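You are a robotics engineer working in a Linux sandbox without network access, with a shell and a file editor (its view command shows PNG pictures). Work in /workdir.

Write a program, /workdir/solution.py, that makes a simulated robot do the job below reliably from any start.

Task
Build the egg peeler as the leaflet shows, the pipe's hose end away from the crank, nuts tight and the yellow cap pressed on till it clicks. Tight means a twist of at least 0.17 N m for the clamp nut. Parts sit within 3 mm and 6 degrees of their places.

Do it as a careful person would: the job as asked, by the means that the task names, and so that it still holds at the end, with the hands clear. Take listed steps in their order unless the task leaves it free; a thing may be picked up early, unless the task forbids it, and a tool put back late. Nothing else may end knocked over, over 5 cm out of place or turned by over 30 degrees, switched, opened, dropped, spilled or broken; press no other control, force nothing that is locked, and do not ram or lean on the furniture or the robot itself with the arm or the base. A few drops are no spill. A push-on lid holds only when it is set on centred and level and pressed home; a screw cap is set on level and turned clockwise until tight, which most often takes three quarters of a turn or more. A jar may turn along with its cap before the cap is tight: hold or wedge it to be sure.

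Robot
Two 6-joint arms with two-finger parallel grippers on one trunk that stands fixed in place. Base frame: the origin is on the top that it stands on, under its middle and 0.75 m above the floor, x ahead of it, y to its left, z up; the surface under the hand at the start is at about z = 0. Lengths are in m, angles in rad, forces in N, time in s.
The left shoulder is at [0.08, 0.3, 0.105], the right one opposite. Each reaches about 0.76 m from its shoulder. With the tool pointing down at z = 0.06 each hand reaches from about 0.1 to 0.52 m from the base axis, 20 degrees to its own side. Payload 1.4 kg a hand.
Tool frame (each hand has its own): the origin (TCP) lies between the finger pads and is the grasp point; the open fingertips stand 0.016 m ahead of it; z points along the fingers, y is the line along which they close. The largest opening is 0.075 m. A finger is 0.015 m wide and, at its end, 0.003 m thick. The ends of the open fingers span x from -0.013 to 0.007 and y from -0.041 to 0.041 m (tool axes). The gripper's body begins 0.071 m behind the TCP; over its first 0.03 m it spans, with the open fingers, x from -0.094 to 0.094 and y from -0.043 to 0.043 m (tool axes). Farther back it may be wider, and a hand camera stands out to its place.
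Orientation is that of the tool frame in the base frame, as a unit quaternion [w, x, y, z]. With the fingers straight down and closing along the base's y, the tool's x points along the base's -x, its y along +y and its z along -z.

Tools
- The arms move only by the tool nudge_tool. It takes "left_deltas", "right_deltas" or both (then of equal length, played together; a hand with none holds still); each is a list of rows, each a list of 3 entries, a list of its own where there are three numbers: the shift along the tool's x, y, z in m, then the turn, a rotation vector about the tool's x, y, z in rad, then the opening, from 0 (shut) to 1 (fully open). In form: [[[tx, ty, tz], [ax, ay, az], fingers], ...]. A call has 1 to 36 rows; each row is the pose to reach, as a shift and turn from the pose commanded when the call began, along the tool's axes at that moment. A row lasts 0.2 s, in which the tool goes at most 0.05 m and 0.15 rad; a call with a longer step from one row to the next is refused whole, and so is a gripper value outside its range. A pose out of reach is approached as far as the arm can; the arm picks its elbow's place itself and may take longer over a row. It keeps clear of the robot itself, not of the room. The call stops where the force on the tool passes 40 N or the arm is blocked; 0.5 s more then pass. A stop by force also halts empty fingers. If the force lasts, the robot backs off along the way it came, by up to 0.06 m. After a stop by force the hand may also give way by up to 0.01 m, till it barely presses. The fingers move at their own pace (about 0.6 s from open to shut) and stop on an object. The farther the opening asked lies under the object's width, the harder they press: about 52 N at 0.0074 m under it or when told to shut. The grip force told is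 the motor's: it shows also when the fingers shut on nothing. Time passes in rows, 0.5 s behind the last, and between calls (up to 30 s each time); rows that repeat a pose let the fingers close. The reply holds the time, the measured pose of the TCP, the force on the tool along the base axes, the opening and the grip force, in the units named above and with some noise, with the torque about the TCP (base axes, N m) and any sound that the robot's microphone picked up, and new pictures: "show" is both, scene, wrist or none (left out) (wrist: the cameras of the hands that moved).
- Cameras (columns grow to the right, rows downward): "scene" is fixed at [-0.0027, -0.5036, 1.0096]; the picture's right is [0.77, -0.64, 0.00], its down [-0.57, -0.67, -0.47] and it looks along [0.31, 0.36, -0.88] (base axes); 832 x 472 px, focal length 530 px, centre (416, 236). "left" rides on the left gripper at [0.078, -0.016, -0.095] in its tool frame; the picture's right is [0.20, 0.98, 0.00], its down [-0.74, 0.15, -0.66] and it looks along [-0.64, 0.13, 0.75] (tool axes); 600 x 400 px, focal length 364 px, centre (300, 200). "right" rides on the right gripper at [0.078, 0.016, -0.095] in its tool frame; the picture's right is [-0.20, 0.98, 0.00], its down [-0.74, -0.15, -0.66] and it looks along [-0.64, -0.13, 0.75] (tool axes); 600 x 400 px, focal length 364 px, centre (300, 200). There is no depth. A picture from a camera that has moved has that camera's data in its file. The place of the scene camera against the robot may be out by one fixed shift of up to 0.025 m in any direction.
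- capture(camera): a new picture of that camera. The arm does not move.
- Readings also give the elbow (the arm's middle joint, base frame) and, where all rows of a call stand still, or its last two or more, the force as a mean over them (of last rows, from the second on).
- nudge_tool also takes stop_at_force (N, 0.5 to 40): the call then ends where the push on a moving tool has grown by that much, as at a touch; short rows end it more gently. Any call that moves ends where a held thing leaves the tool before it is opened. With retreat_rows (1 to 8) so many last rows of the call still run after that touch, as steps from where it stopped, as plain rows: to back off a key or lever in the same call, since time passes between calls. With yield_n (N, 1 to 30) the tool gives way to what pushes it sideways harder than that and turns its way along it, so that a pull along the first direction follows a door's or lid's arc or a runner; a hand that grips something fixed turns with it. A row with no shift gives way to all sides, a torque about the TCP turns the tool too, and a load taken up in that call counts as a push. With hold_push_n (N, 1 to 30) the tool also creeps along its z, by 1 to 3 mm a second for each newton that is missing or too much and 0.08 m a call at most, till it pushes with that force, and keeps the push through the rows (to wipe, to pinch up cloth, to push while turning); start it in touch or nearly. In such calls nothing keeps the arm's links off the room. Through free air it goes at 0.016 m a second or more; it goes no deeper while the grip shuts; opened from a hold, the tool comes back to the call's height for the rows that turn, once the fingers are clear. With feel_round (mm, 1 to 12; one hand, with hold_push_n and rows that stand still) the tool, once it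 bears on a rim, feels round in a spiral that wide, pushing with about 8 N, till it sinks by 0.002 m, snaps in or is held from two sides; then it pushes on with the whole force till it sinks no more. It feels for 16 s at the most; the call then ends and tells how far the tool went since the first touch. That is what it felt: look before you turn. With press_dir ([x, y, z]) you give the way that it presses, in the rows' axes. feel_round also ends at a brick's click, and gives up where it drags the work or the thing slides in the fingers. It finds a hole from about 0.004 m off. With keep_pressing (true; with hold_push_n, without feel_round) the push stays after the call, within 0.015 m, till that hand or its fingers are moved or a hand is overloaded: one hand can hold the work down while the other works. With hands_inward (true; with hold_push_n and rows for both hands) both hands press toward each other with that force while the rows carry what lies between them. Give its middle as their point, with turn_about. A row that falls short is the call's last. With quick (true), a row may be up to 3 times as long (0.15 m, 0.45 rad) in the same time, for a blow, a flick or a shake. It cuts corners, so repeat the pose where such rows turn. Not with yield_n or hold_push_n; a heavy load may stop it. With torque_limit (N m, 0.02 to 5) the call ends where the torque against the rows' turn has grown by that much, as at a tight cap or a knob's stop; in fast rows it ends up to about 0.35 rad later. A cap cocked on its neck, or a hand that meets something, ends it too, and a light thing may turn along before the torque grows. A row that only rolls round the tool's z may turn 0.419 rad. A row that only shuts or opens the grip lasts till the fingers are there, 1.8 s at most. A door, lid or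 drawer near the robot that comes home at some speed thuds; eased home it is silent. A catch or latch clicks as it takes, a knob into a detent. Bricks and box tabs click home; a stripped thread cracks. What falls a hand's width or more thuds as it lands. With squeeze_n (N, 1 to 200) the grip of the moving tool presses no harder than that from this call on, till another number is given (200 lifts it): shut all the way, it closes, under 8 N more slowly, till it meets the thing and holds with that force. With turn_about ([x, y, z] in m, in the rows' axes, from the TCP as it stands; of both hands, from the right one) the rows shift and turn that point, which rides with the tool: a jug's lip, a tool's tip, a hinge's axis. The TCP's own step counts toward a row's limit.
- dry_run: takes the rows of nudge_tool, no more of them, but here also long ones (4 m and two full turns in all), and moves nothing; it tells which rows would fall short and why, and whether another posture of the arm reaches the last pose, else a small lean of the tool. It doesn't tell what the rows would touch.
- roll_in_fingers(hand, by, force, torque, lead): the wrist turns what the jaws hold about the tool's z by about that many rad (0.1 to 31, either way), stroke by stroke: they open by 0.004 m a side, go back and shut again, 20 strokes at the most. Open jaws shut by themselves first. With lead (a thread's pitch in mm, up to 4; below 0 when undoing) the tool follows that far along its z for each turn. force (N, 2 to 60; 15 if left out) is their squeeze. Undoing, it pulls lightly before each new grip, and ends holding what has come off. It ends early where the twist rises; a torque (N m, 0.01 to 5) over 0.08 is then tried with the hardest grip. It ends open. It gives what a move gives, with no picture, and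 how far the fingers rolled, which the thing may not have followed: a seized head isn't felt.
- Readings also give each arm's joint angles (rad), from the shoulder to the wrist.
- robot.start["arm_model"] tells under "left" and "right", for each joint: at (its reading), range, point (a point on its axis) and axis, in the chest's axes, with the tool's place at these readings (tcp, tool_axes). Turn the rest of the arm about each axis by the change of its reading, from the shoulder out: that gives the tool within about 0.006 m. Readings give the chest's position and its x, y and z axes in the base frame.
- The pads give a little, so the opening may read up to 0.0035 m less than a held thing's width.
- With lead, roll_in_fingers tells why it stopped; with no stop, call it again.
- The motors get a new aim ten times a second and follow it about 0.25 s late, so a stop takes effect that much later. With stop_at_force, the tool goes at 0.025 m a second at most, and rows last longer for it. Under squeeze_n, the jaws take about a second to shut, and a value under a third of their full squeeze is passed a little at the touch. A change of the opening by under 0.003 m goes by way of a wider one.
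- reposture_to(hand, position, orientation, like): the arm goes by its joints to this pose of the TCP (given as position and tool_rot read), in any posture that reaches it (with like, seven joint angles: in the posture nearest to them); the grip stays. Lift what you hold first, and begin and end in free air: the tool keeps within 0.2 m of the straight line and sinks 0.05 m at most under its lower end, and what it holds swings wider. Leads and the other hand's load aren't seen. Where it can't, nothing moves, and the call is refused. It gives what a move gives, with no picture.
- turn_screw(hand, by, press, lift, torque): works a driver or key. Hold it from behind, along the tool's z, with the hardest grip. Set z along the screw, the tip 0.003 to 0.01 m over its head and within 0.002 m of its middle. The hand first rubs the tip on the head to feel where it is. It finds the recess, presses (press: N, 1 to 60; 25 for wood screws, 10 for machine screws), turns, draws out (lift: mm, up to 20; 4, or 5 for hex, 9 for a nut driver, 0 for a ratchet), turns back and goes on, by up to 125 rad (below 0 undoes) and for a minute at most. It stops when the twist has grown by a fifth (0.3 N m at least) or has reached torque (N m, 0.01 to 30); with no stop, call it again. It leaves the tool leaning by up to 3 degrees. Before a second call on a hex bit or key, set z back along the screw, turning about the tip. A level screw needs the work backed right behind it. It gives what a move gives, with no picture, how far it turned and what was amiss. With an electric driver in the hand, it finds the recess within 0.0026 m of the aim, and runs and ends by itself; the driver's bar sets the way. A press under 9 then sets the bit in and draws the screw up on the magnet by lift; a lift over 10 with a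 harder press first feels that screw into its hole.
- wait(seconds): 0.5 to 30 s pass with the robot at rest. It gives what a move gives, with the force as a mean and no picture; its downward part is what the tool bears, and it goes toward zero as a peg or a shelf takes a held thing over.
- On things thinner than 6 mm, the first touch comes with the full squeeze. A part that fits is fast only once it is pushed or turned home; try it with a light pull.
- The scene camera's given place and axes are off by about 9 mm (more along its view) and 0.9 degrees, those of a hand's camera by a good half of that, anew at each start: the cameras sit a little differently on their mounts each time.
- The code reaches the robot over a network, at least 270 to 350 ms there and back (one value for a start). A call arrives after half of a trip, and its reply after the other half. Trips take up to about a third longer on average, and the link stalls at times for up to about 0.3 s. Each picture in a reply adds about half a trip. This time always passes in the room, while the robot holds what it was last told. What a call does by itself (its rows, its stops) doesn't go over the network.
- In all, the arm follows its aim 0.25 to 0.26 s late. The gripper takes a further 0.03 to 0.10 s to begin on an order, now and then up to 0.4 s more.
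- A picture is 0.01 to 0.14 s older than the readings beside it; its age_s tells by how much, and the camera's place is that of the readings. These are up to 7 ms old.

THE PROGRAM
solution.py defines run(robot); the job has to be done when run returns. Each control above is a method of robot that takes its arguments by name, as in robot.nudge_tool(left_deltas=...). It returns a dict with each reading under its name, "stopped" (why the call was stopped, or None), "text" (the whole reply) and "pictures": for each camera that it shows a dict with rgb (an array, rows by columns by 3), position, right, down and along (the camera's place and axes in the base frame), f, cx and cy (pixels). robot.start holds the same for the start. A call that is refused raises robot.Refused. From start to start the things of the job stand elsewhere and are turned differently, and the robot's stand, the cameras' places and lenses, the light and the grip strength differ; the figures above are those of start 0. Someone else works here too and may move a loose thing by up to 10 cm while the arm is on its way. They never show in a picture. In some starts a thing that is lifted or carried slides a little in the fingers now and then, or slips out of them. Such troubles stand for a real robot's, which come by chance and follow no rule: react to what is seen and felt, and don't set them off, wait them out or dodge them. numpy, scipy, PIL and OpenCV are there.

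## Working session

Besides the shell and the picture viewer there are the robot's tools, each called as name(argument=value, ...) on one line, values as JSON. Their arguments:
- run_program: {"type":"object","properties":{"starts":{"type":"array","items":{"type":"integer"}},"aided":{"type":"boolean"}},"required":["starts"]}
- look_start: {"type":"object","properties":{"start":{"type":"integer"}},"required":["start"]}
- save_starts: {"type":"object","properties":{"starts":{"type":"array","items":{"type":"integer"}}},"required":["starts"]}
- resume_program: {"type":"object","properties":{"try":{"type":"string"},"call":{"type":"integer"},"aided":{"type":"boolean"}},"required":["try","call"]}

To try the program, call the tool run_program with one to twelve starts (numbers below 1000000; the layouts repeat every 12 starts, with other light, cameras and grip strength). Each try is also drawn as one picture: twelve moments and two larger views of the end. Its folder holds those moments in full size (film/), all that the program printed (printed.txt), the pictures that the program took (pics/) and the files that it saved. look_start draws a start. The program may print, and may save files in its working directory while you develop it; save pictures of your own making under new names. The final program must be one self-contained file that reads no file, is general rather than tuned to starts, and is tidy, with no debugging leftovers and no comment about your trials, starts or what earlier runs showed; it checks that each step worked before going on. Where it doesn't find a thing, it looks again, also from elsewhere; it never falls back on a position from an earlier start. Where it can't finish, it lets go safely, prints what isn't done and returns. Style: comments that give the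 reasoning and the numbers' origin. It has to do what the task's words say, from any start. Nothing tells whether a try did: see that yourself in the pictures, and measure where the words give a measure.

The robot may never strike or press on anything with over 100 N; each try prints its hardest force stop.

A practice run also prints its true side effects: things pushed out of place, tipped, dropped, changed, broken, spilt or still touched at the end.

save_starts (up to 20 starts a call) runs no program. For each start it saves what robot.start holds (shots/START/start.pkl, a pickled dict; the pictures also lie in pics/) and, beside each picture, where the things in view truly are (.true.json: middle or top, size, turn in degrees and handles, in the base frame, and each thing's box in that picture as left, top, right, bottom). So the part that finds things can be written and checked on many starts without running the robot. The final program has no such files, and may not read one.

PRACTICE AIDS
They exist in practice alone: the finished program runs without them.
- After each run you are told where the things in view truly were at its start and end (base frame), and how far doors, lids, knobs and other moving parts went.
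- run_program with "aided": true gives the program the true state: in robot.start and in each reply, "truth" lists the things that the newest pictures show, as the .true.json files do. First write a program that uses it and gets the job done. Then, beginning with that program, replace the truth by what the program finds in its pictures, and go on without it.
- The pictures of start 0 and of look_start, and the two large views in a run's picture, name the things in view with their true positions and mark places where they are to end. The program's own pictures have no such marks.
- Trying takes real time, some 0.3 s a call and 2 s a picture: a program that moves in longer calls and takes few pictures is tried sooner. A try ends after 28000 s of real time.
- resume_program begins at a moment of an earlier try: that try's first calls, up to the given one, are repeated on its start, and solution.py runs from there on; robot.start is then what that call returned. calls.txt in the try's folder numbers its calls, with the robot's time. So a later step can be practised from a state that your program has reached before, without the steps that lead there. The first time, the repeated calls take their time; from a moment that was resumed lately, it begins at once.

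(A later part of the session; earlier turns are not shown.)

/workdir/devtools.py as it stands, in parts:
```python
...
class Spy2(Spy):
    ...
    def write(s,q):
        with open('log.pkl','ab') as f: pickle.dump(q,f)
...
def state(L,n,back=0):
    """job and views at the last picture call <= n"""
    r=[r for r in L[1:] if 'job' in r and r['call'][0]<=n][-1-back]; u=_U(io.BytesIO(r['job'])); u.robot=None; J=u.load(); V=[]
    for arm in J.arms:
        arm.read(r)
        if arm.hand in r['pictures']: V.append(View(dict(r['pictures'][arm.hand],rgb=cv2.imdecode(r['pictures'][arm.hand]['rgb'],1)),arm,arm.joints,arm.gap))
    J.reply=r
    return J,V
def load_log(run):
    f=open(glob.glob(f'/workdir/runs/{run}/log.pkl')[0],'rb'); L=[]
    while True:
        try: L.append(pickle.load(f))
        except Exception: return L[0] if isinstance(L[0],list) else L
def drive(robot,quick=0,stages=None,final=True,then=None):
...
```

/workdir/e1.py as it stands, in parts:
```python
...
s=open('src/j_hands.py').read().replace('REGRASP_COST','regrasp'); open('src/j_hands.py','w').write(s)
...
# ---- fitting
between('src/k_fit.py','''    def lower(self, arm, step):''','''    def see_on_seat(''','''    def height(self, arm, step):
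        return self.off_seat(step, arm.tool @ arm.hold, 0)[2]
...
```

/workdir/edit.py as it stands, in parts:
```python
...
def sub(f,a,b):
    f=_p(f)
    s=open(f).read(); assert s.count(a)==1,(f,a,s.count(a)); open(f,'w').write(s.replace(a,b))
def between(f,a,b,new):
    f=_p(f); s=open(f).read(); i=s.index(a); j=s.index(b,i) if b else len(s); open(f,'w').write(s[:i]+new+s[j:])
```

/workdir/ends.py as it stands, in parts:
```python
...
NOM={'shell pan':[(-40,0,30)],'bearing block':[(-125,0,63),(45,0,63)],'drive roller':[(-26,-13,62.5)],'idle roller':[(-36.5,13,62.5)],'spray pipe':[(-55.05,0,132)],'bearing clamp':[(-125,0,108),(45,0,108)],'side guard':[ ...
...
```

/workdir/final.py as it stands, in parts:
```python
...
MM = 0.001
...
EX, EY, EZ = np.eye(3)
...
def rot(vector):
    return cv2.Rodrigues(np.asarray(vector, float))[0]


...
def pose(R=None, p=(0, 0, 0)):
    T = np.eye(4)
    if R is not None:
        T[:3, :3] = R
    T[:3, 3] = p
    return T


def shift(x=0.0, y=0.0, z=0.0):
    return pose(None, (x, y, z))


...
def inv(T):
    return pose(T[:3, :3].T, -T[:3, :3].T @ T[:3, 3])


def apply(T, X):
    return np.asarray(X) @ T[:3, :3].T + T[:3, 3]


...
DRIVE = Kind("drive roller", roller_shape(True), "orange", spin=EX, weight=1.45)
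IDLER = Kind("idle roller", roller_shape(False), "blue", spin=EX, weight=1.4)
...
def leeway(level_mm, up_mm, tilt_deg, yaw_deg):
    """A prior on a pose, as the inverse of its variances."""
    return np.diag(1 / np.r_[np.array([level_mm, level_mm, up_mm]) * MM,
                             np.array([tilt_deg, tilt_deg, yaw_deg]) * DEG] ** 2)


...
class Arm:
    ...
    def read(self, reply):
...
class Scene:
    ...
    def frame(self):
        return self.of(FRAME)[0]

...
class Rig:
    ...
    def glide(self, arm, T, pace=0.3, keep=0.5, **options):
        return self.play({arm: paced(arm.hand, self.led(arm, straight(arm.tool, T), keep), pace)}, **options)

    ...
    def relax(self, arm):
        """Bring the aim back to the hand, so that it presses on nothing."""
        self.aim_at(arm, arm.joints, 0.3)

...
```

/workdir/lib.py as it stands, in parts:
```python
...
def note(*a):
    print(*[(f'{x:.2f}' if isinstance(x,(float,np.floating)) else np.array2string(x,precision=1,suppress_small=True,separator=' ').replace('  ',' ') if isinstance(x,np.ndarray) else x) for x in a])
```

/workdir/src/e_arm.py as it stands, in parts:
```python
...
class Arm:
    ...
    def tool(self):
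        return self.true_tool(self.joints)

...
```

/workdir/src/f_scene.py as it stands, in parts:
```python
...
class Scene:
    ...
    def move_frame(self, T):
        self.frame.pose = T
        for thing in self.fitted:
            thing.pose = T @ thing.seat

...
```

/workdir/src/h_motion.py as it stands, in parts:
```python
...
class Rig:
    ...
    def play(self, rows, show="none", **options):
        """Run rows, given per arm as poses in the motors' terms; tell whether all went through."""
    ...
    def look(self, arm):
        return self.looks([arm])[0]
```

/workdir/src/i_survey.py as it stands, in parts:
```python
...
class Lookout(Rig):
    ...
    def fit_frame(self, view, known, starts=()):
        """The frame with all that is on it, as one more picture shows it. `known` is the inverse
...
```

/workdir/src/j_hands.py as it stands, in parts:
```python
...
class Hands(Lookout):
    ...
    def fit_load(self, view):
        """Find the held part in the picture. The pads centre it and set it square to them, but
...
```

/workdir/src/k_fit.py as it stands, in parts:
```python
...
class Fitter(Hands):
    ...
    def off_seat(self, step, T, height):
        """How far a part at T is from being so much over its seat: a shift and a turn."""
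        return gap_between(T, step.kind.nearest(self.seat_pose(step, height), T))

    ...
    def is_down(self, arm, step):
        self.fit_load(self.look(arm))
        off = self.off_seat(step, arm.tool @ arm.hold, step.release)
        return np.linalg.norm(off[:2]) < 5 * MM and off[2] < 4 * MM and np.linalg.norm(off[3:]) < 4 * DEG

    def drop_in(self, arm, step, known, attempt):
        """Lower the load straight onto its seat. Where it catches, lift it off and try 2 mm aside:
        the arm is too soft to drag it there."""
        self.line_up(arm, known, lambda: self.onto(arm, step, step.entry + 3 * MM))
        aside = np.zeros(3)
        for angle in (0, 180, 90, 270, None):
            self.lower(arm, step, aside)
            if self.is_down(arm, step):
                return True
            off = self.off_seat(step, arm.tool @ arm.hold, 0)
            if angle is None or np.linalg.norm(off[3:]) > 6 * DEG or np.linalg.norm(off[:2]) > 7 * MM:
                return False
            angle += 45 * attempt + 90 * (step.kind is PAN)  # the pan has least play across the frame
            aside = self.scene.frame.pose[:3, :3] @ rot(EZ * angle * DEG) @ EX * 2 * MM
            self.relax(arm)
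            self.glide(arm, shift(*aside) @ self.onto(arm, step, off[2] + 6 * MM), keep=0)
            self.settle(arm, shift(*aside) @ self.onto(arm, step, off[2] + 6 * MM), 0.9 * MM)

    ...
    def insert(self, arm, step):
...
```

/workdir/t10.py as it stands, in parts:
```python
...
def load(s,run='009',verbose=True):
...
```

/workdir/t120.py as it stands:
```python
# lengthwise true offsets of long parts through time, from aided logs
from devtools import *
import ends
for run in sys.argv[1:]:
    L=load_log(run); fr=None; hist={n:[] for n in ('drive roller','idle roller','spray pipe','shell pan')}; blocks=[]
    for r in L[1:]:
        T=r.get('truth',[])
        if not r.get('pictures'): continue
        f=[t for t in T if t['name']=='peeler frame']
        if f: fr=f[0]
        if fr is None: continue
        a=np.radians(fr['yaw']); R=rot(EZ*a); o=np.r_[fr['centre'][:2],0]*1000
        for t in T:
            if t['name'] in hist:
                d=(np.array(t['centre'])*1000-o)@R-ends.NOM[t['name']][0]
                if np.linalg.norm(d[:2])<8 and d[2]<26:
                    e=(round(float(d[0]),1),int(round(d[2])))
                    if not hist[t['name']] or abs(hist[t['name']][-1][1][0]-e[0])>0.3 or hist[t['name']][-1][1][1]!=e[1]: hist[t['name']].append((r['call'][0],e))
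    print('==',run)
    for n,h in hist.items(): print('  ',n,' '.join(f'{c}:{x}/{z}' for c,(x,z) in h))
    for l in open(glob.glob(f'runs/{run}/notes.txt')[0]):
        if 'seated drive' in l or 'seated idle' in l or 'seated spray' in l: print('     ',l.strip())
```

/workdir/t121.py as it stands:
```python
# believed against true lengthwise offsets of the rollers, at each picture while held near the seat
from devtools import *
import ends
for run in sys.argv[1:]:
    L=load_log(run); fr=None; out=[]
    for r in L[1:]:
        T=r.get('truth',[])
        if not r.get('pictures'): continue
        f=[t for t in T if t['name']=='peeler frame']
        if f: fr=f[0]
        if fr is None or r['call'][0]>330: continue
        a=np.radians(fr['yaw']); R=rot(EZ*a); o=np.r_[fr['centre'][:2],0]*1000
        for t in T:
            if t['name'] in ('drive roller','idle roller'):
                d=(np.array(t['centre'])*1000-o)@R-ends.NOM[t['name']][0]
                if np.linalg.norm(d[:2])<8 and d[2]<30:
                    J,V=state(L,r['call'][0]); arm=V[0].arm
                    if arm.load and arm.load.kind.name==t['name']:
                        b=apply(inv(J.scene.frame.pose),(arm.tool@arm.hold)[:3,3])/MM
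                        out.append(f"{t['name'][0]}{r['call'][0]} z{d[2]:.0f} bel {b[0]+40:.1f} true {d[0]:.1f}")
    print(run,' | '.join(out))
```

```bash
cd /workdir; cp -r src src_old11; cp final.py final_036.py; cat edit.py | head -20; cat lib.py | head -20; python - <<'E'
import re
p='src/k_fit.py'; s=open(p).read()
old='''    def drop_in(self, arm, step, known, attempt):
'''
new='''    def centre(self, arm, step):
        """Shift a long part that is down to the middle of its lengthwise play, which is 2 to 3 mm
        each way. The aim goes on by small steps till the joints overcome their friction."""
        axis = self.scene.frame.pose[:3, 0]
        self.relax(arm)
        for _ in range(6):
            along = self.off_seat(step, arm.tool @ arm.hold, 0)[:3] @ axis
            note("   centre", along / MM, self.off_seat(step, arm.tool @ arm.hold, step.release) * U, arm.force)
            if abs(along) < 0.6 * MM:
                break
            self.glide(arm, shift(*-np.clip(along, -1.2 * MM, 1.2 * MM) * axis) @ arm.tool, keep=1)

    def drop_in(self, arm, step, known, attempt):
'''
assert s.count(old)==1; s=s.replace(old,new)
old='''            if self.is_down(arm, step):
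                return True
            off = self.off_seat(step, arm.tool @ arm.hold, 0)
'''
new='''            if self.is_down(arm, step):
                if step.kind.long:
                    self.centre(arm, step)
                return True
            off = self.off_seat(step, arm.tool @ arm.hold, 0)
'''
assert s.count(old)==1; s=s.replace(old,new)
open(p,'w').write(s)
E
cat > solution.py <<'E'
import sys; sys.path.insert(0,'/workdir')
from devtools import *
def run(robot): drive(robot,quick=0,stages=range(4))
E
python -c "import devtools; print(hasattr(devtools.Job,'centre'))"
```

```text
def _p(f): return '/workdir/src/'+f if '/' not in f else '/workdir/'+f
def sub(f,a,b):
    f=_p(f)
    s=open(f).read(); assert s.count(a)==1,(f,a,s.count(a)); open(f,'w').write(s.replace(a,b))
def between(f,a,b,new):
    f=_p(f); s=open(f).read(); i=s.index(a); j=s.index(b,i) if b else len(s); open(f,'w').write(s[:i]+new+s[j:])
import os; os.environ.setdefault('OPENBLAS_NUM_THREADS','1')
import glob,pickle,time,sys
_src=''.join(open(f).read() for f in sorted(glob.glob('/workdir/src/*.py')))
open('/tmp/all_%d.py'%os.getuid(),'w').write(_src)
exec(compile(_src,'/tmp/all_%d.py'%os.getuid(),'exec'))
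np.set_printoptions(precision=2,suppress=True,linewidth=170)
U=np.array([1000]*3+[1/DEG]*3)
def draw(v,items,s=1,gam=0.8,hiders=()):
    im=np.clip(255*(np.maximum(v.image[:,:,::-1],0)/255.)**gam,0,255).astype(np.uint8); im=cv2.resize(im,None,fx=s,fy=s,interpolation=cv2.INTER_CUBIC)
    for sh,T in items:
        E,_=v.edges_of(sh,T,hiders,3000)
        for u in (v.pixels(apply(T,E[:,:3]))+0.5)*s-0.5: cv2.circle(im,tuple(int(x) for x in np.round(u*16)),9,(255,0,255),-1,cv2.LINE_AA,4)
    return im
def truths(L):
    out={}
    for r in L:
        for t in r.get('truth',[]): out[(t['name'],tuple(np.round(t['centre'],2)))]=t
    return list(out.values())
KINDS={k.name:k for k in PARTS+(FRAME,TRAY,LEAFLET)}
def load_job(robot,s):
True
```

run_program(starts=[14,18,20,28], aided=true)

```text
start 14: the program ran to its end; ended at 743 s after 285 calls; force stops 0; side effects: none; picture: runs/037_start14/film.png
truly, at the start (base frame, m): peeler frame middle [0.331, 0.107, 0.053], turned -100.0 degrees; shell pan middle [0.27, 0.375, 0.022], turned 39.0 degrees; bearing block middle [0.368, 0.578, 0.013], turned 95.0 degrees; bearing block middle [0.131, 0.153, 0.013], turned 131.0 degrees; drive roller middle [0.369, 0.408, 0.026], turned -90.0 degrees; idle roller middle [0.424, 0.418, 0.026], turned -90.0 degrees; spray pipe middle [0.569, 0.449, 0.009], turned 103.0 degrees; bearing clamp middle [0.315, -0.399, 0.032], turned -61.0 degrees; side guard middle [0.435, -0.17, 0.031], turned -90.0 degrees; bearing clamp middle [0.146, -0.013, 0.032], turned 169.0 degrees; side guard middle [0.49, -0.17, 0.031], turned -90.0 degrees; crank wheel middle [0.501, -0.381, 0.024], turned 43.0 degrees; clamp nut middle [0.383, -0.149, 0.015], turned 29.0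 degrees; clamp nut middle [0.295, -0.206, 0.015], turned 171.0 degrees; clamp nut middle [0.36, -0.202, 0.015], turned 69.0 degrees; spindle cap middle [0.164, -0.102, 0.008], turned 101.0 degrees
truly, at the end (base frame, m): peeler frame middle [0.331, 0.107, 0.053], turned -100.0 degrees; shell pan middle [0.338, 0.148, 0.03], turned -100.0 degrees; bearing block middle [0.322, 0.063, 0.063], turned 80.0 degrees; bearing block middle [0.352, 0.231, 0.063], turned 80.0 degrees; drive roller middle [0.322, 0.134, 0.063], turned -100.0 degrees; idle roller middle [0.349, 0.141, 0.063], turned -100.0 degrees; spray pipe middle [0.569, 0.449, 0.009], turned 103.0 degrees; bearing clamp middle [0.315, -0.399, 0.032], turned -61.0 degrees; side guard middle [0.435, -0.17, 0.031], turned -90.0 degrees; bearing clamp middle [0.146, -0.013, 0.032], turned 169.0 degrees; side guard middle [0.49, -0.17, 0.031], turned -90.0 degrees; spacer middle [0.34, -0.103, 0.021], turned -84.0 degrees; crank wheel middle [0.501, -0.381, 0.024], turned 43.0 degrees; clamp nut middle [0.383, -0.149, 0.015], turned 29.0 degrees; clamp nut middle [0.21, -0.161, 0.011], turned 3.0 degrees; clamp nut middle [0.36, -0.202, 0.015], turned 69.0 degrees
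done 5 calls 279 t 742.5 real 538 | 117:the bearing block has moved | 121:the bearing block is not where it was

start 18: the program ran to its end; ended at 701 s after 255 calls; force stops 0; side effects: none; picture: runs/037_start18/film.png
truly, at the start (base frame, m): peeler frame middle [0.33, -0.121, 0.053], turned 38.0 degrees; shell pan middle [0.232, 0.314, 0.022], turned -120.0 degrees; bearing block middle [0.075, 0.094, 0.013], turned 90.0 degrees; bearing block middle [0.258, 0.138, 0.021], turned 167.0 degrees; drive roller middle [0.369, 0.208, 0.026], turned -90.0 degrees; idle roller middle [0.424, 0.219, 0.026], turned -90.0 degrees; spray pipe middle [0.481, 0.213, 0.028], turned -90.0 degrees; bearing clamp middle [0.305, -0.357, 0.04], turned 0.0 degrees; side guard middle [0.435, -0.37, 0.031], turned -90.0 degrees; bearing clamp middle [0.328, -0.529, 0.04], turned 141.0 degrees; side guard middle [0.49, -0.37, 0.031], turned -90.0 degrees; spacer middle [0.256, -0.497, 0.021], turned 134.0 degrees; crank wheel middle [0.45, -0.493, 0.028], turned 0.0 degrees; clamp nut middle [0.228, -0.552, 0.012], turned 84.0 degrees; clamp nut middle [0.18, -0.297, 0.007], turned -37.0 degrees; clamp nut middle [0.417, -0.574, 0.007], turned -3.0 degrees
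truly, at the end (base frame, m): peeler frame middle [0.33, -0.121, 0.053], turned 38.0 degrees; shell pan middle [0.299, -0.145, 0.03], turned -142.0 degrees; bearing block middle [0.23, -0.198, 0.063], turned 38.0 degrees; bearing block middle [0.365, -0.093, 0.063], turned -142.0 degrees; drive roller middle [0.315, -0.148, 0.063], turned 38.0 degrees; idle roller middle [0.292, -0.133, 0.063], turned 38.0 degrees; bearing clamp middle [0.305, -0.357, 0.04], turned 0.0 degrees; side guard middle [0.435, -0.37, 0.031], turned -90.0 degrees; bearing clamp middle [0.328, -0.529, 0.04], turned 141.0 degrees; side guard middle [0.49, -0.37, 0.031], turned -90.0 degrees; spacer middle [0.256, -0.497, 0.021], turned 134.0 degrees; crank wheel middle [0.45, -0.493, 0.028], turned 0.0 degrees; clamp nut middle [0.228, -0.552, 0.012], turned 84.0 degrees; clamp nut middle [0.18, -0.297, 0.007], turned -37.0 degrees; clamp nut middle [0.417, -0.574, 0.007], turned -3.0 degrees; clamp nut middle [0.194, -0.419, 0.007], turned -106.0 degrees
done 5 calls 249 t 700.5 real 513 |

start 20: the program ran to its end; ended at 649 s after 276 calls; force stops 0; side effects: none; picture: runs/037_start20/film.png
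truly, at the start (base frame, m): peeler frame middle [0.321, 0.164, 0.053], turned -89.0 degrees; shell pan middle [0.154, 0.501, 0.019], turned 0.0 degrees; bearing block middle [0.175, 0.373, 0.018], turned 135.0 degrees; bearing block middle [0.469, 0.216, 0.013], turned 70.0 degrees; drive roller middle [0.35, 0.468, 0.026], turned -86.0 degrees; idle roller middle [0.404, 0.482, 0.026], turned -85.0 degrees; spray pipe middle [0.47, 0.577, 0.015], turned -72.0 degrees; bearing clamp middle [0.49, 0.066, 0.032], turned -22.0 degrees; side guard middle [0.419, -0.113, 0.031], turned -90.0 degrees; bearing clamp middle [0.226, -0.345, 0.032], turned -62.0 degrees; side guard middle [0.474, -0.113, 0.031], turned -90.0 degrees; spacer middle [0.202, 0.245, 0.013], turned 137.0 degrees; crank wheel middle [0.463, -0.323, 0.024], turned -66.0 degrees; clamp nut middle [0.162, -0.065, 0.007], turned -131.0 degrees; clamp nut middle [0.056, -0.166, 0.007], turned 80.0 degrees; clamp nut middle [0.235, -0.211, 0.015], turned -93.0 degrees
truly, at the end (base frame, m): peeler frame middle [0.321, 0.164, 0.053], turned -89.0 degrees; shell pan middle [0.321, 0.205, 0.03], turned -89.0 degrees; bearing block middle [0.318, 0.288, 0.063], turned 91.0 degrees; bearing block middle [0.322, 0.118, 0.063], turned 91.0 degrees; drive roller middle [0.307, 0.188, 0.063], turned -89.0 degrees; idle roller middle [0.332, 0.2, 0.063], turned -89.0 degrees; spray pipe middle [0.47, 0.577, 0.015], turned -72.0 degrees; bearing clamp middle [0.49, 0.066, 0.032], turned -22.0 degrees; bearing clamp middle [0.226, -0.345, 0.032], turned -62.0 degrees; side guard middle [0.474, -0.113, 0.031], turned -90.0 degrees; spacer middle [0.202, 0.245, 0.013], turned 137.0 degrees; crank wheel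 middle [0.463, -0.323, 0.024], turned -66.0 degrees; clamp nut middle [0.197, 0.142, 0.007], turned 150.0 degrees; clamp nut middle [0.056, -0.166, 0.007], turned 80.0 degrees; folded yellow t-shirt middle [0.242, -0.58, 0.031], turned -89.0 degrees; folded yellow t-shirt middle [0.245, -0.576, 0.01], turned -91.0 degrees
done 5 calls 271 t 648.7 real 506 |

start 28: the program ran to its end; ended at 728 s after 277 calls; force stops 0; side effects: none; picture: runs/037_start28/film.png
truly, at the start (base frame, m): peeler frame middle [0.384, 0.002, 0.053], turned 107.0 degrees; shell pan middle [0.19, 0.279, 0.019], turned 111.0 degrees; bearing block middle [0.345, 0.471, 0.013], turned 87.0 degrees; bearing block middle [0.318, 0.248, 0.021], turned 0.0 degrees; drive roller middle [0.369, 0.308, 0.026], turned -90.0 degrees; idle roller middle [0.424, 0.319, 0.026], turned -90.0 degrees; spray pipe middle [0.481, 0.313, 0.028], turned -90.0 degrees; bearing clamp middle [0.185, -0.292, 0.032], turned 3.0 degrees; side guard middle [0.435, -0.27, 0.031], turned -90.0 degrees; bearing clamp middle [0.111, -0.471, 0.032], turned 164.0 degrees; side guard middle [0.49, -0.27, 0.031], turned -90.0 degrees; spacer middle [0.599, -0.247, 0.013], turned 178.0 degrees; crank wheel middle [0.409, -0.442, 0.028], turned 166.0 degrees; clamp nut middle [0.325, -0.23, 0.015], turned 145.0 degrees; clamp nut middle [0.245, 0.039, 0.007], turned -159.0 degrees; clamp nut middle [0.216, -0.496, 0.007], turned 178.0 degrees
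truly, at the end (base frame, m): peeler frame middle [0.384, 0.002, 0.053], turned 107.0 degrees; shell pan middle [0.395, -0.036, 0.03], turned 107.0 degrees; bearing block middle [0.37, 0.046, 0.063], turned 108.0 degrees; bearing block middle [0.421, -0.118, 0.063], turned 108.0 degrees; drive roller middle [0.404, -0.018, 0.063], turned 108.0 degrees; idle roller middle [0.382, -0.037, 0.063], turned 107.0 degrees; spray pipe middle [0.48, 0.313, 0.028], turned -90.0 degrees; bearing clamp middle [0.185, -0.292, 0.032], turned 3.0 degrees; side guard middle [0.435, -0.27, 0.031], turned -90.0 degrees; bearing clamp middle [0.111, -0.471, 0.032], turned 164.0 degrees; side guard middle [0.49, -0.27, 0.031], turned -90.0 degrees; spacer middle [0.599, -0.247, 0.013], turned 178.0 degrees; crank wheel middle [0.409, -0.442, 0.028], turned 166.0 degrees; clamp nut middle [0.325, -0.23, 0.015], turned 145.0 degrees; clamp nut middle [0.245, 0.039, 0.007], turned -159.0 degrees; clamp nut middle [0.216, -0.496, 0.007], turned 178.0 degrees
done 5 calls 271 t 727.5 real 517 |
```

```bash
cd /workdir; cp final_036.py solution.py; for d in runs/037_*; do echo == $d; grep "centre\|seated drive\|seated idle\|seated shell\|  !" $d/notes.txt | cut -c1-140; done; python t120.py 037_start14 037_start18 037_start20 037_start28 | grep -v seated; python t121.py 037_start14 037_start18 037_start20 037_start28
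```

```text
== runs/037_start14
100 280    centre 1.34 [-0.1 -1.3 -0.2 -0.3 0.2 -0.2] [-0.7 -0.1 -0.5]
101 281    centre 0.84 [0.2 -0.9 -0.2 -0.3 0.2 -0.2] [-0.2 -0.6 -1.1]
102 283    centre 0.36 [0.3 -0.4 0.0 -0.3 0.2 -0.2] [-0.6 -0.7 -0.9]
108 297  seated shell pan 0.80 0.61 [1.9 2.3 -2.6 0.4 0.1 0.1]
229 620    centre 1.28 [-0.1 -1.3 0.6 0.1 -0.0 -0.0] [1.8 -0.9 0.7]
230 621    centre 0.49 [0.3 -0.5 0.8 0.1 -0.0 0.1] [1.3 0.4 -0.7]
236 634  seated drive roller 0.83 0.67 [0.7 -1.1 -0.1 0.0 -0.0 0.1]
264 693    centre -0.60 [1.8 0.3 0.5 -0.1 0.0 0.1] [-0.6 -0.2 -2.2]
265 694    centre -0.29 [1.6 0.0 0.5 -0.1 0.0 0.1] [-0.2 -0.2 -1.1]
271 705  seated idle roller 0.77 0.56 [0.2 -0.2 -0.3 -0.4 0.1 -0.3]
== runs/037_start18
84 283    centre -0.24 [0.5 -1.0 0.1 0.1 -0.0 0.1] [-0.2 -0.2 0.1]
90 294  seated shell pan 0.90 0.55 [0.2 3.1 -2.8 0.6 -0.5 -0.4]
198 559    centre -1.82 [-2.3 -0.0 -1.8 -0.2 0.3 0.0] [-0.2 0.0 -1.7]
199 560    centre -0.89 [-1.4 0.4 -1.9 -0.2 0.3 0.1] [-0.7 0.0 -1.9]
200 562    centre -0.32 [-0.9 0.7 -1.8 -0.2 0.3 0.1] [0.1 -0.8 -1.0]
207 579  seated drive roller 0.69 0.85 [-0.7 -1.7 -0.8 -0.1 0.1 0.2]
233 640    centre 0.10 [-0.2 0.4 2.2 -0.1 0.2 -0.1] [-0.4 -0.6 -1.8]
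240 658  seated idle roller 0.61 0.77 [0.4 -1.0 -0.7 0.0 -0.0 -0.0]
== runs/037_start20
95 279    centre 3.74 [-0.7 -3.8 1.1 -0.7 0.3 -0.4] [-0.1 0.8 -0.7]
96 280    centre 2.95 [-0.7 -3.0 0.9 -0.6 0.2 -0.3] [-0.6 -0.6 0.9]
97 282    centre 2.43 [-0.3 -2.4 1.0 -0.7 0.3 -0.4] [-0.1 -0.5 -0.5]
98 283    centre 1.33 [0.4 -1.3 0.9 -0.8 0.2 -0.4] [-0.9 0.3 0.9]
99 284    centre 0.19 [0.3 -0.2 0.8 -0.8 0.2 -0.4] [-0.4 0.1 -0.2]
105 295  seated shell pan 0.84 0.62 [2.7 -0.3 -3.0 -1.1 -0.5 -0.8]
196 494    centre 0.51 [0.5 -0.5 1.1 -0.3 -0.0 0.2] [-0.5 0.5 -1.4]
202 506  seated drive roller 0.83 0.75 [0.8 -0.6 0.1 -0.1 -0.0 0.1]
254 603    centre -3.22 [0.9 3.2 0.3 0.4 0.0 -0.1] [1.7 -0.5 -1.8]
255 604    centre -2.84 [0.8 2.9 0.3 0.5 0.0 -0.1] [0.7 -0.8 -1.7]
256 606    centre -1.75 [0.3 1.8 0.1 0.6 0.0 -0.1] [0.0 0.0 -0.7]
257 607    centre -1.18 [0.3 1.2 0.2 0.6 0.0 -0.1] [-0.4 0.3 -1.4]
258 608    centre -0.03 [0.5 0.0 0.5 0.7 0.0 -0.1] [-0.7 1.0 -2.2]
264 619  seated idle roller 0.75 0.59 [-0.8 -0.8 0.3 -0.3 -0.0 -0.4]
== runs/037_start28
65 233    centre 0.04 [-0.0 0.0 -1.2 -0.1 -0.0 -0.3] [1.7 -0.8 0.9]
73 259  seated shell pan 0.86 0.54 [2.4 2.8 -3.7 1.1 -0.5 0.4]
77 277  seated shell pan 0.81 0.59 [-0.6 0.8 -2.4 -1.9 1.2 -0.2]
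217 588    centre 0.96 [-0.5 0.8 0.8 0.1 0.0 -0.0] [0.7 -0.1 -0.6]
218 589    centre 0.62 [-1.0 0.3 0.8 0.1 0.0 -0.0] [-0.6 0.5 -1.5]
219 591    centre 0.62 [-1.0 0.3 0.8 0.1 0.0 -0.0] [-0.4 0.3 -1.0]
220 592    centre -0.33 [-0.4 -0.5 1.3 -0.0 -0.0 -0.1] [-1.2 0.4 -1.4]
226 607  seated drive roller 0.73 0.83 [2.1 0.2 -0.9 -1.1 -0.3 -0.6]
255 673    centre 1.44 [0.3 1.6 -0.6 0.2 0.1 -0.1] [2.3 -1.1 -1.1]
256 675    centre 0.29 [0.6 0.5 0.0 0.1 0.0 -0.1] [-0.6 0.7 -2.3]
263 692  seated idle roller 0.70 0.84 [1.0 0.4 1.2 0.3 0.1 0.0]
== 037_start14
   drive roller 220:2.1/24 228:1.0/0
   idle roller 256:-0.3/24 263:0.5/12 271:-0.1/0
   spray pipe 
   shell pan 99:-1.4/1 108:-1.6/0
== 037_start18
   drive roller 189:-3.2/22 197:-1.8/0 240:-2.4/0
   idle roller 232:-1.0/16 240:-0.8/0
   spray pipe 
   shell pan 83:0.8/0
== 037_start20
   drive roller 188:-0.2/23 195:0.8/0 264:1.8/0
   idle roller 226:4.7/24 234:4.7/22 241:-1.2/18 253:-0.3/11 264:0.7/0
   spray pipe 
   shell pan 94:1.0/0 105:-1.0/0
== 037_start28
   drive roller 202:-1.6/20 208:0.1/20 216:1.3/0 226:1.0/0
   idle roller 244:-0.5/22 254:0.1/12 263:-0.2/0
   spray pipe 
   shell pan 64:1.4/0 73:0.4/0
037_start14 d220 z24 bel 0.8 true 2.1 | d228 z0 bel 1.2 true 1.0 | i256 z24 bel -0.2 true -0.3 | i263 z12 bel -0.1 true 0.5
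037_start18 d189 z22 bel -0.2 true -3.2 | d197 z0 bel -2.0 true -1.8 | i227 z28 bel 0.0 true -1.0 | i232 z16 bel -0.3 true -1.0
037_start20 d188 z23 bel -0.8 true -0.2 | d195 z0 bel -0.6 true 0.8 | i226 z24 bel 1.5 true 4.7 | i234 z22 bel 1.9 true 4.7 | i241 z18 bel -3.1 true -1.2 | i253 z11 bel -3.3 true -0.3
037_start28 d202 z20 bel -0.4 true -1.6 | d208 z20 bel -0.2 true 0.1 | d216 z0 bel 1.4 true 1.3 | i244 z22 bel -0.1 true -0.5 | i245 z22 bel 0.4 true -0.5 | i254 z12 bel 0.8 true 0.1
```

```bash
cd /workdir; cat > t122.py <<'E'
# at the picture taken with a long part down: lengthwise offset by readings, by a fresh fit of the frame, and truly
from devtools import *
import ends, lib
lib.note=lambda *a:None
rows=[]
for run in sys.argv[1:]:
    L=load_log(run); fr=None; out=[]; frs=[]
    for r in L[1:]:
        T=r.get('truth',[])
        if not r.get('pictures'): continue
        f=[t for t in T if t['name']=='peeler frame']
        if f: fr=f[0]
        if fr is None: continue
        a=np.radians(fr['yaw']); R=rot(EZ*a); o=np.r_[fr['centre'][:2],0]*1000
        for t in T:
            if t['name'] in ('drive roller','idle roller','spray pipe','shell pan'):
                d=(np.array(t['centre'])*1000-o)@R-ends.NOM[t['name']][0]
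                if np.linalg.norm(d[:2])<8 and d[2]<(15 if 'idle' in t['name'] else 4):
                    u=_U_=None
                    if t['name'] in [x[0] for x in out if x[1]=='done']: continue
                    J,V=state(L,r['call'][0]); arm=V[0].arm
                    if not(arm.load and arm.load.kind.name==t['name']): out.append((t['name'],'done')); continue
                    along=lambda: apply(inv(J.scene.frame.pose),(arm.tool@arm.hold)[:3,3])[0]/MM+40
                    J.fit_load(V[0]); b0=along(); keep=J.scene.frame.pose; res=[]
                    for pr in (leeway(1.5,1,0.3,0.4),leeway(1.5,0.5,0.1,0.15)):
                        J.scene.move_frame(keep)
                        try: J.fit_frame(V[0],pr); res.append(along())
                        except Missing: res.append(np.nan)
                    rows.append((run,t['name'],b0,*res,d[0])); print(run,t['name'][:5],r['call'][0],'read %.1f  fit %.1f %.1f  true %.1f'%(b0,*res,d[0]))
for n in ('drive roller','idle roller','spray pipe','shell pan'):
    A=np.array([r[2:] for r in rows if r[1]==n]); print(n,len(A),'rms err',np.sqrt(np.nanmean((A[:,:3]-A[:,3:])**2,0)),'nan',np.isnan(A).any(1).sum())
E
python t122.py 034_start12 034_start14 034_start27 034_start32 035_start13 035_start18 035_start19 035_start21 037_start14 037_start18 037_start20 037_start28 2>&1 | tail -60
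```

```text
034_start12 shell 67 read -0.2  fit -0.8 -0.9  true -0.0
034_start12 drive 199 read 0.8  fit 0.1 0.1  true -0.1
034_start12 idle  229 read 0.4  fit 0.8 0.8  true 0.5
034_start12 spray 996 read 1.8  fit 1.7 1.5  true -0.0
034_start14 shell 90 read 2.0  fit -0.1 -0.1  true -1.4
034_start14 drive 190 read 1.8  fit 0.8 0.7  true 2.0
034_start14 idle  223 read -0.4  fit 0.0 -0.1  true -0.3
034_start14 spray 822 read -0.1  fit 0.1 -0.2  true 0.3
034_start27 shell 89 read 1.1  fit 1.5 1.5  true -0.1
034_start27 drive 239 read -1.5  fit -0.9 -1.0  true -2.0
034_start27 idle  275 read 0.7  fit 1.0 0.8  true 0.4
034_start27 spray 1081 read 1.2  fit 0.8 0.7  true 1.9
034_start32 shell 94 read 1.1  fit 0.6 0.6  true -0.0
034_start32 drive 201 read -0.5  fit 0.3 0.4  true -0.2
034_start32 idle  234 read 0.2  fit 0.1 0.1  true 0.7
034_start32 spray 867 read -0.6  fit -0.4 -0.3  true -1.0
035_start13 shell 93 read -1.2  fit -1.3 -1.3  true 0.0
035_start13 drive 195 read 0.3  fit -0.5 -0.4  true 0.0
035_start13 idle  230 read -0.4  fit -0.3 -0.8  true -0.5
035_start13 spray 854 read 0.4  fit 0.6 0.7  true -2.0
035_start18 shell 93 read -0.3  fit -0.3 -0.3  true 1.4
035_start18 drive 223 read -1.4  fit -1.6 -1.8  true -2.4
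035_start18 idle  254 read 0.3  fit -0.1 -0.1  true -0.8
035_start18 spray 900 read 2.2  fit 0.4 0.4  true -1.2
035_start19 shell 83 read -0.1  fit -0.5 -0.3  true -0.2
035_start19 drive 198 read -1.1  fit -0.8 -0.8  true -1.2
035_start19 idle  231 read -1.1  fit -1.1 -1.0  true -0.5
035_start19 spray 953 read -1.0  fit -1.0 -1.1  true -0.0
035_start21 shell 68 read 0.9  fit 0.9 0.8  true 1.0
035_start21 drive 170 read -0.1  fit -0.4 -0.4  true -1.2
035_start21 idle  202 read -0.7  fit -1.9 -1.8  true -1.2
035_start21 spray 870 read 1.1  fit 0.1 0.0  true 0.0
037_start14 shell 99 read 1.3  fit 0.3 0.4  true -1.4
037_start14 drive 228 read 1.2  fit 0.2 0.3  true 1.0
037_start14 idle  263 read -0.1  fit 0.2 0.2  true 0.5
037_start18 shell 83 read -0.5  fit -1.1 -1.1  true 0.8
037_start18 drive 197 read -2.0  fit -0.7 -1.6  true -1.8
037_start20 shell 94 read 2.9  fit 1.7 1.7  true 1.0
037_start20 drive 195 read -0.6  fit 0.3 0.3  true 0.8
037_start20 idle  253 read -3.3  fit -1.9 -1.9  true -0.3
037_start28 shell 64 read 0.5  fit 1.1 1.2  true 1.4
037_start28 drive 216 read 1.4  fit 1.3 1.3  true 1.3
037_start28 idle  254 read 0.8  fit 0.2 0.3  true 0.1
drive roller 12 rms err [0.69 0.73 0.66] nan 0
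idle roller 11 rms err [1.06 0.69 0.67] nan 0
spray pipe 8 rms err [1.69 1.36 1.38] nan 0
shell pan 12 rms err [1.64 1.21 1.22] nan 0
```

```bash
cd /workdir; python - <<'E'
from edit import *
between('k_fit.py','    def centre(self, arm, step):','    def drop_in(','''    def centre(self, arm, step):
        """Shift a roller that is down to the middle of its lengthwise play, which is all of the task's
        3 mm. The aim goes on till pictures show that it has taken up the joints' friction and play."""
        self.relax(arm)
        with contextlib.suppress(Missing):  # with too little of the frame in sight, it is left as it is
            for _ in range(5):
                self.fit_frame(self.look(arm), leeway(1.5, 0.5, 0.1, 0.15))
                axis = self.scene.frame.pose[:3, 0]
                along = self.off_seat(step, arm.tool @ arm.hold, 0)[:3] @ axis
                note("   centre", along / MM, self.off_seat(step, arm.tool @ arm.hold, step.release) * U, arm.force)
                if abs(along) < 0.7 * MM:
                    break
                self.glide(arm, shift(*-np.clip(along, -2 * MM, 2 * MM) * axis) @ arm.tool, keep=1)

''')
sub('k_fit.py','''                if step.kind.long:
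                    self.centre(arm, step)''','''                if step.kind in (DRIVE, IDLER):
                    self.centre(arm, step)''')
E
cat > solution.py <<'E'
import sys; sys.path.insert(0,'/workdir')
from devtools import *
def run(robot): drive(robot,quick=0,stages=range(4))
E
python -c "import devtools"
```

```text
(no output)
```

run_program(starts=[27,18,20,19], aided=true)

```text
start 27: the program ran to its end; ended at 768 s after 288 calls; force stops 0; side effects: none; picture: runs/038_start27/film.png
truly, at the start (base frame, m): peeler frame middle [0.452, -0.1, 0.053], turned 94.0 degrees; shell pan middle [0.263, 0.173, 0.022], turned -17.0 degrees; bearing block middle [0.256, 0.049, 0.018], turned 167.0 degrees; bearing block middle [0.111, -0.133, 0.013], turned 66.0 degrees; drive roller middle [0.369, 0.208, 0.026], turned -90.0 degrees; idle roller middle [0.424, 0.219, 0.026], turned -90.0 degrees; spray pipe middle [0.481, 0.213, 0.028], turned -90.0 degrees; bearing clamp middle [0.277, -0.105, 0.032], turned 140.0 degrees; side guard middle [0.435, -0.37, 0.031], turned -90.0 degrees; bearing clamp middle [0.114, -0.465, 0.032], turned 66.0 degrees; side guard middle [0.49, -0.37, 0.031], turned -90.0 degrees; spacer middle [0.192, -0.421, 0.01], turned 78.0 degrees; crank wheel middle [0.321, -0.398, 0.028], turned -83.0 degrees; clamp nut middle [0.378, -0.606, 0.007], turned -161.0 degrees; clamp nut middle [0.343, -0.563, 0.011], turned 177.0 degrees; clamp nut middle [0.301, -0.317, 0.015], turned -125.0 degrees
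truly, at the end (base frame, m): peeler frame middle [0.452, -0.1, 0.053], turned 94.0 degrees; shell pan middle [0.454, -0.139, 0.03], turned 94.0 degrees; bearing block middle [0.461, -0.225, 0.063], turned 94.0 degrees; bearing block middle [0.449, -0.055, 0.063], turned -86.0 degrees; drive roller middle [0.466, -0.124, 0.063], turned 94.0 degrees; idle roller middle [0.442, -0.139, 0.063], turned 94.0 degrees; spray pipe middle [0.481, 0.213, 0.028], turned -90.0 degrees; bearing clamp middle [0.277, -0.105, 0.032], turned 140.0 degrees; side guard middle [0.435, -0.37, 0.031], turned -90.0 degrees; bearing clamp middle [0.114, -0.465, 0.032], turned 66.0 degrees; side guard middle [0.49, -0.37, 0.031], turned -90.0 degrees; spacer middle [0.192, -0.421, 0.01], turned 78.0 degrees; crank wheel middle [0.321, -0.398, 0.028], turned -83.0 degrees; clamp nut middle [0.378, -0.606, 0.007], turned -161.0 degrees; clamp nut middle [0.343, -0.563, 0.011], turned 177.0 degrees; clamp nut middle [0.257, -0.584, 0.007], turned 70.0 degrees
done 5 calls 281 t 768.3 real 602 |

start 18: the program ran to its end; ended at 732 s after 292 calls; force stops 0; side effects: none; picture: runs/038_start18/film.png
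truly, at the start (base frame, m): peeler frame middle [0.33, -0.121, 0.053], turned 38.0 degrees; shell pan middle [0.232, 0.314, 0.022], turned -120.0 degrees; bearing block middle [0.075, 0.094, 0.013], turned 90.0 degrees; bearing block middle [0.258, 0.138, 0.021], turned 167.0 degrees; drive roller middle [0.369, 0.208, 0.026], turned -90.0 degrees; idle roller middle [0.424, 0.219, 0.026], turned -90.0 degrees; spray pipe middle [0.481, 0.213, 0.028], turned -90.0 degrees; bearing clamp middle [0.305, -0.357, 0.04], turned 0.0 degrees; side guard middle [0.435, -0.37, 0.031], turned -90.0 degrees; bearing clamp middle [0.328, -0.529, 0.04], turned 141.0 degrees; side guard middle [0.49, -0.37, 0.031], turned -90.0 degrees; spacer middle [0.256, -0.497, 0.021], turned 134.0 degrees; crank wheel middle [0.45, -0.493, 0.028], turned 0.0 degrees; clamp nut middle [0.228, -0.552, 0.012], turned 84.0 degrees; clamp nut middle [0.18, -0.297, 0.007], turned -37.0 degrees; clamp nut middle [0.417, -0.574, 0.007], turned -3.0 degrees
truly, at the end (base frame, m): peeler frame middle [0.33, -0.121, 0.053], turned 38.0 degrees; shell pan middle [0.3, -0.145, 0.03], turned -142.0 degrees; bearing block middle [0.366, -0.094, 0.063], turned -142.0 degrees; bearing block middle [0.232, -0.198, 0.063], turned -142.0 degrees; drive roller middle [0.317, -0.148, 0.063], turned 38.0 degrees; idle roller middle [0.292, -0.135, 0.063], turned 38.0 degrees; bearing clamp middle [0.305, -0.357, 0.04], turned 0.0 degrees; side guard middle [0.435, -0.37, 0.031], turned -90.0 degrees; bearing clamp middle [0.328, -0.529, 0.04], turned 141.0 degrees; side guard middle [0.49, -0.37, 0.031], turned -90.0 degrees; spacer middle [0.256, -0.497, 0.021], turned 134.0 degrees; crank wheel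 middle [0.45, -0.493, 0.028], turned 0.0 degrees; clamp nut middle [0.228, -0.552, 0.012], turned 84.0 degrees; clamp nut middle [0.18, -0.297, 0.007], turned -37.0 degrees; clamp nut middle [0.417, -0.574, 0.007], turned -3.0 degrees; clamp nut middle [0.194, -0.419, 0.007], turned -106.0 degrees
done 5 calls 286 t 731.4 real 586 |

start 20: the program ran to its end; ended at 610 s after 253 calls; force stops 0; side effects: none; picture: runs/038_start20/film.png
truly, at the start (base frame, m): peeler frame middle [0.321, 0.164, 0.053], turned -89.0 degrees; shell pan middle [0.154, 0.501, 0.019], turned 0.0 degrees; bearing block middle [0.175, 0.373, 0.018], turned 135.0 degrees; bearing block middle [0.469, 0.216, 0.013], turned 70.0 degrees; drive roller middle [0.35, 0.468, 0.026], turned -86.0 degrees; idle roller middle [0.404, 0.482, 0.026], turned -85.0 degrees; spray pipe middle [0.47, 0.577, 0.015], turned -72.0 degrees; bearing clamp middle [0.49, 0.066, 0.032], turned -22.0 degrees; side guard middle [0.419, -0.113, 0.031], turned -90.0 degrees; bearing clamp middle [0.226, -0.345, 0.032], turned -62.0 degrees; side guard middle [0.474, -0.113, 0.031], turned -90.0 degrees; spacer middle [0.202, 0.245, 0.013], turned 137.0 degrees; crank wheel middle [0.463, -0.323, 0.024], turned -66.0 degrees; clamp nut middle [0.162, -0.065, 0.007], turned -131.0 degrees; clamp nut middle [0.056, -0.166, 0.007], turned 80.0 degrees; clamp nut middle [0.235, -0.211, 0.015], turned -93.0 degrees
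truly, at the end (base frame, m): peeler frame middle [0.321, 0.164, 0.053], turned -89.0 degrees; shell pan middle [0.32, 0.203, 0.03], turned -89.0 degrees; bearing block middle [0.318, 0.288, 0.063], turned 91.0 degrees; bearing block middle [0.321, 0.119, 0.063], turned 91.0 degrees; drive roller middle [0.306, 0.19, 0.063], turned -89.0 degrees; idle roller middle [0.333, 0.2, 0.063], turned -89.0 degrees; spray pipe middle [0.47, 0.577, 0.015], turned -72.0 degrees; bearing clamp middle [0.49, 0.066, 0.032], turned -22.0 degrees; bearing clamp middle [0.226, -0.345, 0.032], turned -62.0 degrees; side guard middle [0.474, -0.113, 0.031], turned -90.0 degrees; spacer middle [0.202, 0.245, 0.013], turned 137.0 degrees; crank wheel middle [0.463, -0.323, 0.024], turned -66.0 degrees; clamp nut middle [0.197, 0.142, 0.007], turned 150.0 degrees; clamp nut middle [0.056, -0.166, 0.007], turned 80.0 degrees; folded yellow t-shirt middle [0.242, -0.58, 0.031], turned -89.0 degrees; folded yellow t-shirt middle [0.245, -0.576, 0.01], turned -91.0 degrees
done 5 calls 248 t 609.5 real 510 |

start 19: the program ran to its end; ended at 655 s after 240 calls; force stops 0; side effects: none; picture: runs/038_start19/film.png
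truly, at the start (base frame, m): peeler frame middle [0.343, 0.162, 0.053], turned -175.0 degrees; shell pan middle [0.19, 0.46, 0.02], turned 48.0 degrees; bearing block middle [0.315, 0.471, 0.021], turned 1.0 degrees; bearing block middle [0.212, 0.303, 0.02], turned -56.0 degrees; drive roller middle [0.367, 0.407, 0.026], turned -89.0 degrees; idle roller middle [0.422, 0.418, 0.026], turned -89.0 degrees; spray pipe middle [0.479, 0.413, 0.028], turned -89.0 degrees; side guard middle [0.435, -0.17, 0.031], turned -90.0 degrees; bearing clamp middle [0.272, -0.004, 0.032], turned 89.0 degrees; side guard middle [0.49, -0.17, 0.031], turned -90.0 degrees; spacer middle [0.16, -0.055, 0.013], turned -5.0 degrees; crank wheel middle [0.416, -0.339, 0.028], turned -47.0 degrees; clamp nut middle [0.121, -0.175, 0.007], turned 17.0 degrees; clamp nut middle [0.104, -0.118, 0.007], turned -79.0 degrees; clamp nut middle [0.407, -0.22, 0.015], turned 3.0 degrees; clamp nut middle [0.133, 0.04, 0.007], turned -99.0 degrees
truly, at the end (base frame, m): peeler frame middle [0.343, 0.162, 0.053], turned -175.0 degrees; shell pan middle [0.381, 0.166, 0.03], turned 5.0 degrees; bearing block middle [0.467, 0.172, 0.063], turned -175.0 degrees; bearing block middle [0.297, 0.158, 0.063], turned -175.0 degrees; drive roller middle [0.368, 0.176, 0.063], turned -175.0 degrees; idle roller middle [0.379, 0.152, 0.063], turned -175.0 degrees; spray pipe middle [0.479, 0.413, 0.028], turned -89.0 degrees; bearing clamp middle [0.312, -0.113, 0.04], turned -86.0 degrees; side guard middle [0.435, -0.17, 0.031], turned -90.0 degrees; bearing clamp middle [0.272, -0.004, 0.032], turned 89.0 degrees; clamp nut middle [0.104, -0.118, 0.007], turned -79.0 degrees; clamp nut middle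 [0.407, -0.22, 0.015], turned 3.0 degrees; folded yellow t-shirt middle [0.242, -0.63, 0.031], turned -89.0 degrees; roller board middle [0.377, 0.409, 0.016], turned -89.0 degrees; peeler fittings board middle [0.38, -0.22, 0.015], turned -90.0 degrees
done 5 calls 235 t 654.6 real 533 |
```

```bash
cd /workdir; cp final_036.py solution.py; for d in runs/038_*; do echo == $d; grep "centre\|seated drive\|seated idle\|  !" $d/notes.txt | cut -c1-140; done; python t120.py 038_start18 038_start19 038_start20 038_start27 | grep -v "seated\|pipe"
```

```text
== runs/038_start18
222 569    centre 2.19 [1.7 1.4 1.9 0.5 -0.7 0.8] [-0.6 -1.5 -0.3]
224 572    centre 2.26 [1.8 1.4 2.2 0.5 -0.7 0.7] [0.8 1.2 -1.8]
226 574    centre 1.66 [1.4 1.0 2.1 0.5 -0.6 0.8] [0.0 -0.9 -1.1]
228 577    centre 0.50 [0.3 0.5 2.3 0.5 -0.6 0.8] [0.1 1.2 -1.7]
235 595  seated drive roller 0.57 0.89 [-0.6 -1.0 0.4 0.2 -0.2 -0.1]
261 658    centre 1.26 [0.3 1.6 -0.8 0.1 -0.1 0.1] [1.3 -1.0 -0.9]
263 661    centre 1.31 [0.3 1.7 -0.8 0.1 -0.1 -0.0] [0.2 -0.7 -1.5]
265 664    centre 1.28 [0.3 1.7 -1.0 0.1 -0.1 -0.1] [0.0 -0.1 -0.8]
267 666    centre -0.86 [-1.2 0.1 -0.6 -0.0 0.0 -0.1] [1.1 -0.3 -1.2]
269 669    centre -0.96 [-1.3 0.1 -0.5 -0.0 0.0 -0.1] [-0.2 1.2 -1.4]
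277 688  seated idle roller 0.58 0.78 [-0.8 -1.4 1.1 0.1 -0.2 0.3]
== runs/038_start19
173 501    centre -1.21 [1.3 -0.7 0.9 -0.0 0.2 0.3] [0.0 -0.5 -1.8]
175 504    centre -1.17 [1.2 -0.7 0.9 -0.0 0.2 0.3] [0.7 -0.7 0.2]
177 507    centre -0.98 [1.0 -0.7 1.0 -0.0 0.1 0.2] [0.6 -0.6 0.1]
179 510    centre -0.63 [0.7 -0.9 0.9 -0.0 0.2 0.3] [1.4 0.2 -0.7]
185 524  seated drive roller 0.74 0.83 [0.7 -1.3 0.9 0.0 -0.0 -0.1]
221 611    centre 0.37 [-0.3 -1.2 -0.3 0.0 -0.3 -0.3] [-0.5 0.2 -1.2]
227 626  seated idle roller 0.67 0.61 [-0.3 -0.2 -0.9 0.0 -0.3 0.2]
== runs/038_start20
191 482    centre 1.56 [0.3 -1.6 2.0 -0.4 -0.0 0.1] [0.7 -0.2 -1.1]
193 484    centre 1.52 [0.3 -1.5 1.9 -0.4 -0.0 0.2] [0.7 -0.8 -1.4]
195 487    centre 1.03 [0.3 -1.0 1.8 -0.4 -0.0 0.1] [1.1 0.2 0.2]
197 490    centre -0.16 [0.7 0.2 1.9 -0.4 -0.0 0.1] [0.8 -0.3 -1.8]
203 502  seated drive roller 0.78 0.77 [0.4 0.4 0.7 -0.1 -0.0 -0.2]
231 564    centre -0.79 [1.5 0.8 2.2 0.5 0.0 -0.1] [-1.2 0.2 -2.2]
233 567    centre -0.78 [1.5 0.8 2.1 0.5 0.0 -0.1] [1.7 0.7 -0.8]
235 569    centre -0.18 [1.4 0.2 1.8 0.5 0.0 0.1] [-1.0 0.4 -1.5]
241 580  seated idle roller 0.72 0.59 [-0.3 -0.8 1.0 -0.2 -0.0 -0.1]
== runs/038_start27
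225 620    centre -0.38 [0.0 -0.4 0.1 1.0 0.1 -0.3] [-0.3 -0.2 -1.5]
231 632  seated drive roller 0.73 0.87 [0.6 1.8 -0.3 -0.3 -0.0 0.2]
261 701    centre 1.91 [-0.7 1.9 -2.6 0.5 0.0 -0.0] [0.7 -0.8 -1.1]
263 704    centre 1.74 [-0.5 1.7 -1.3 0.5 0.0 -0.0] [-1.3 1.5 -1.2]
265 707    centre 0.10 [0.0 0.1 -0.6 0.5 0.0 0.0] [-0.2 0.3 -1.5]
272 727  seated idle roller 0.90 0.69 [0.7 -1.0 0.2 -0.2 -0.0 0.0]
== 038_start18
   drive roller 220:0.5/2 222:1.2/2 226:0.5/2 228:-1.0/2 235:-1.7/0 261:-1.0/0 263:-1.7/0 277:-0.9/0
   idle roller 256:1.4/20 259:0.7/10 267:-1.4/10 277:-2.1/0
   shell pan 105:1.6/1 111:1.6/0
== 038_start19
   drive roller 164:0.7/22 171:-0.1/0
   idle roller 211:-0.5/22 213:0.4/19 219:1.6/11 227:1.5/0
   shell pan 68:0.9/1 74:1.8/0
== 038_start20
   drive roller 181:0.8/23 189:1.8/0 195:0.8/0 197:-0.2/0
   idle roller 223:3.7/24 229:1.7/11 231:1.7/12 235:1.7/11 241:0.7/0
   shell pan 90:1.0/1 96:1.0/0
== 038_start27
   drive roller 210:-1.0/22 212:0.0/20 223:1.1/0
   idle roller 254:1.4/22 259:0.4/10 261:0.4/8 263:0.4/10 265:-1.7/10 272:-1.7/0
   shell pan 87:-0.0/1 93:1.0/0
```

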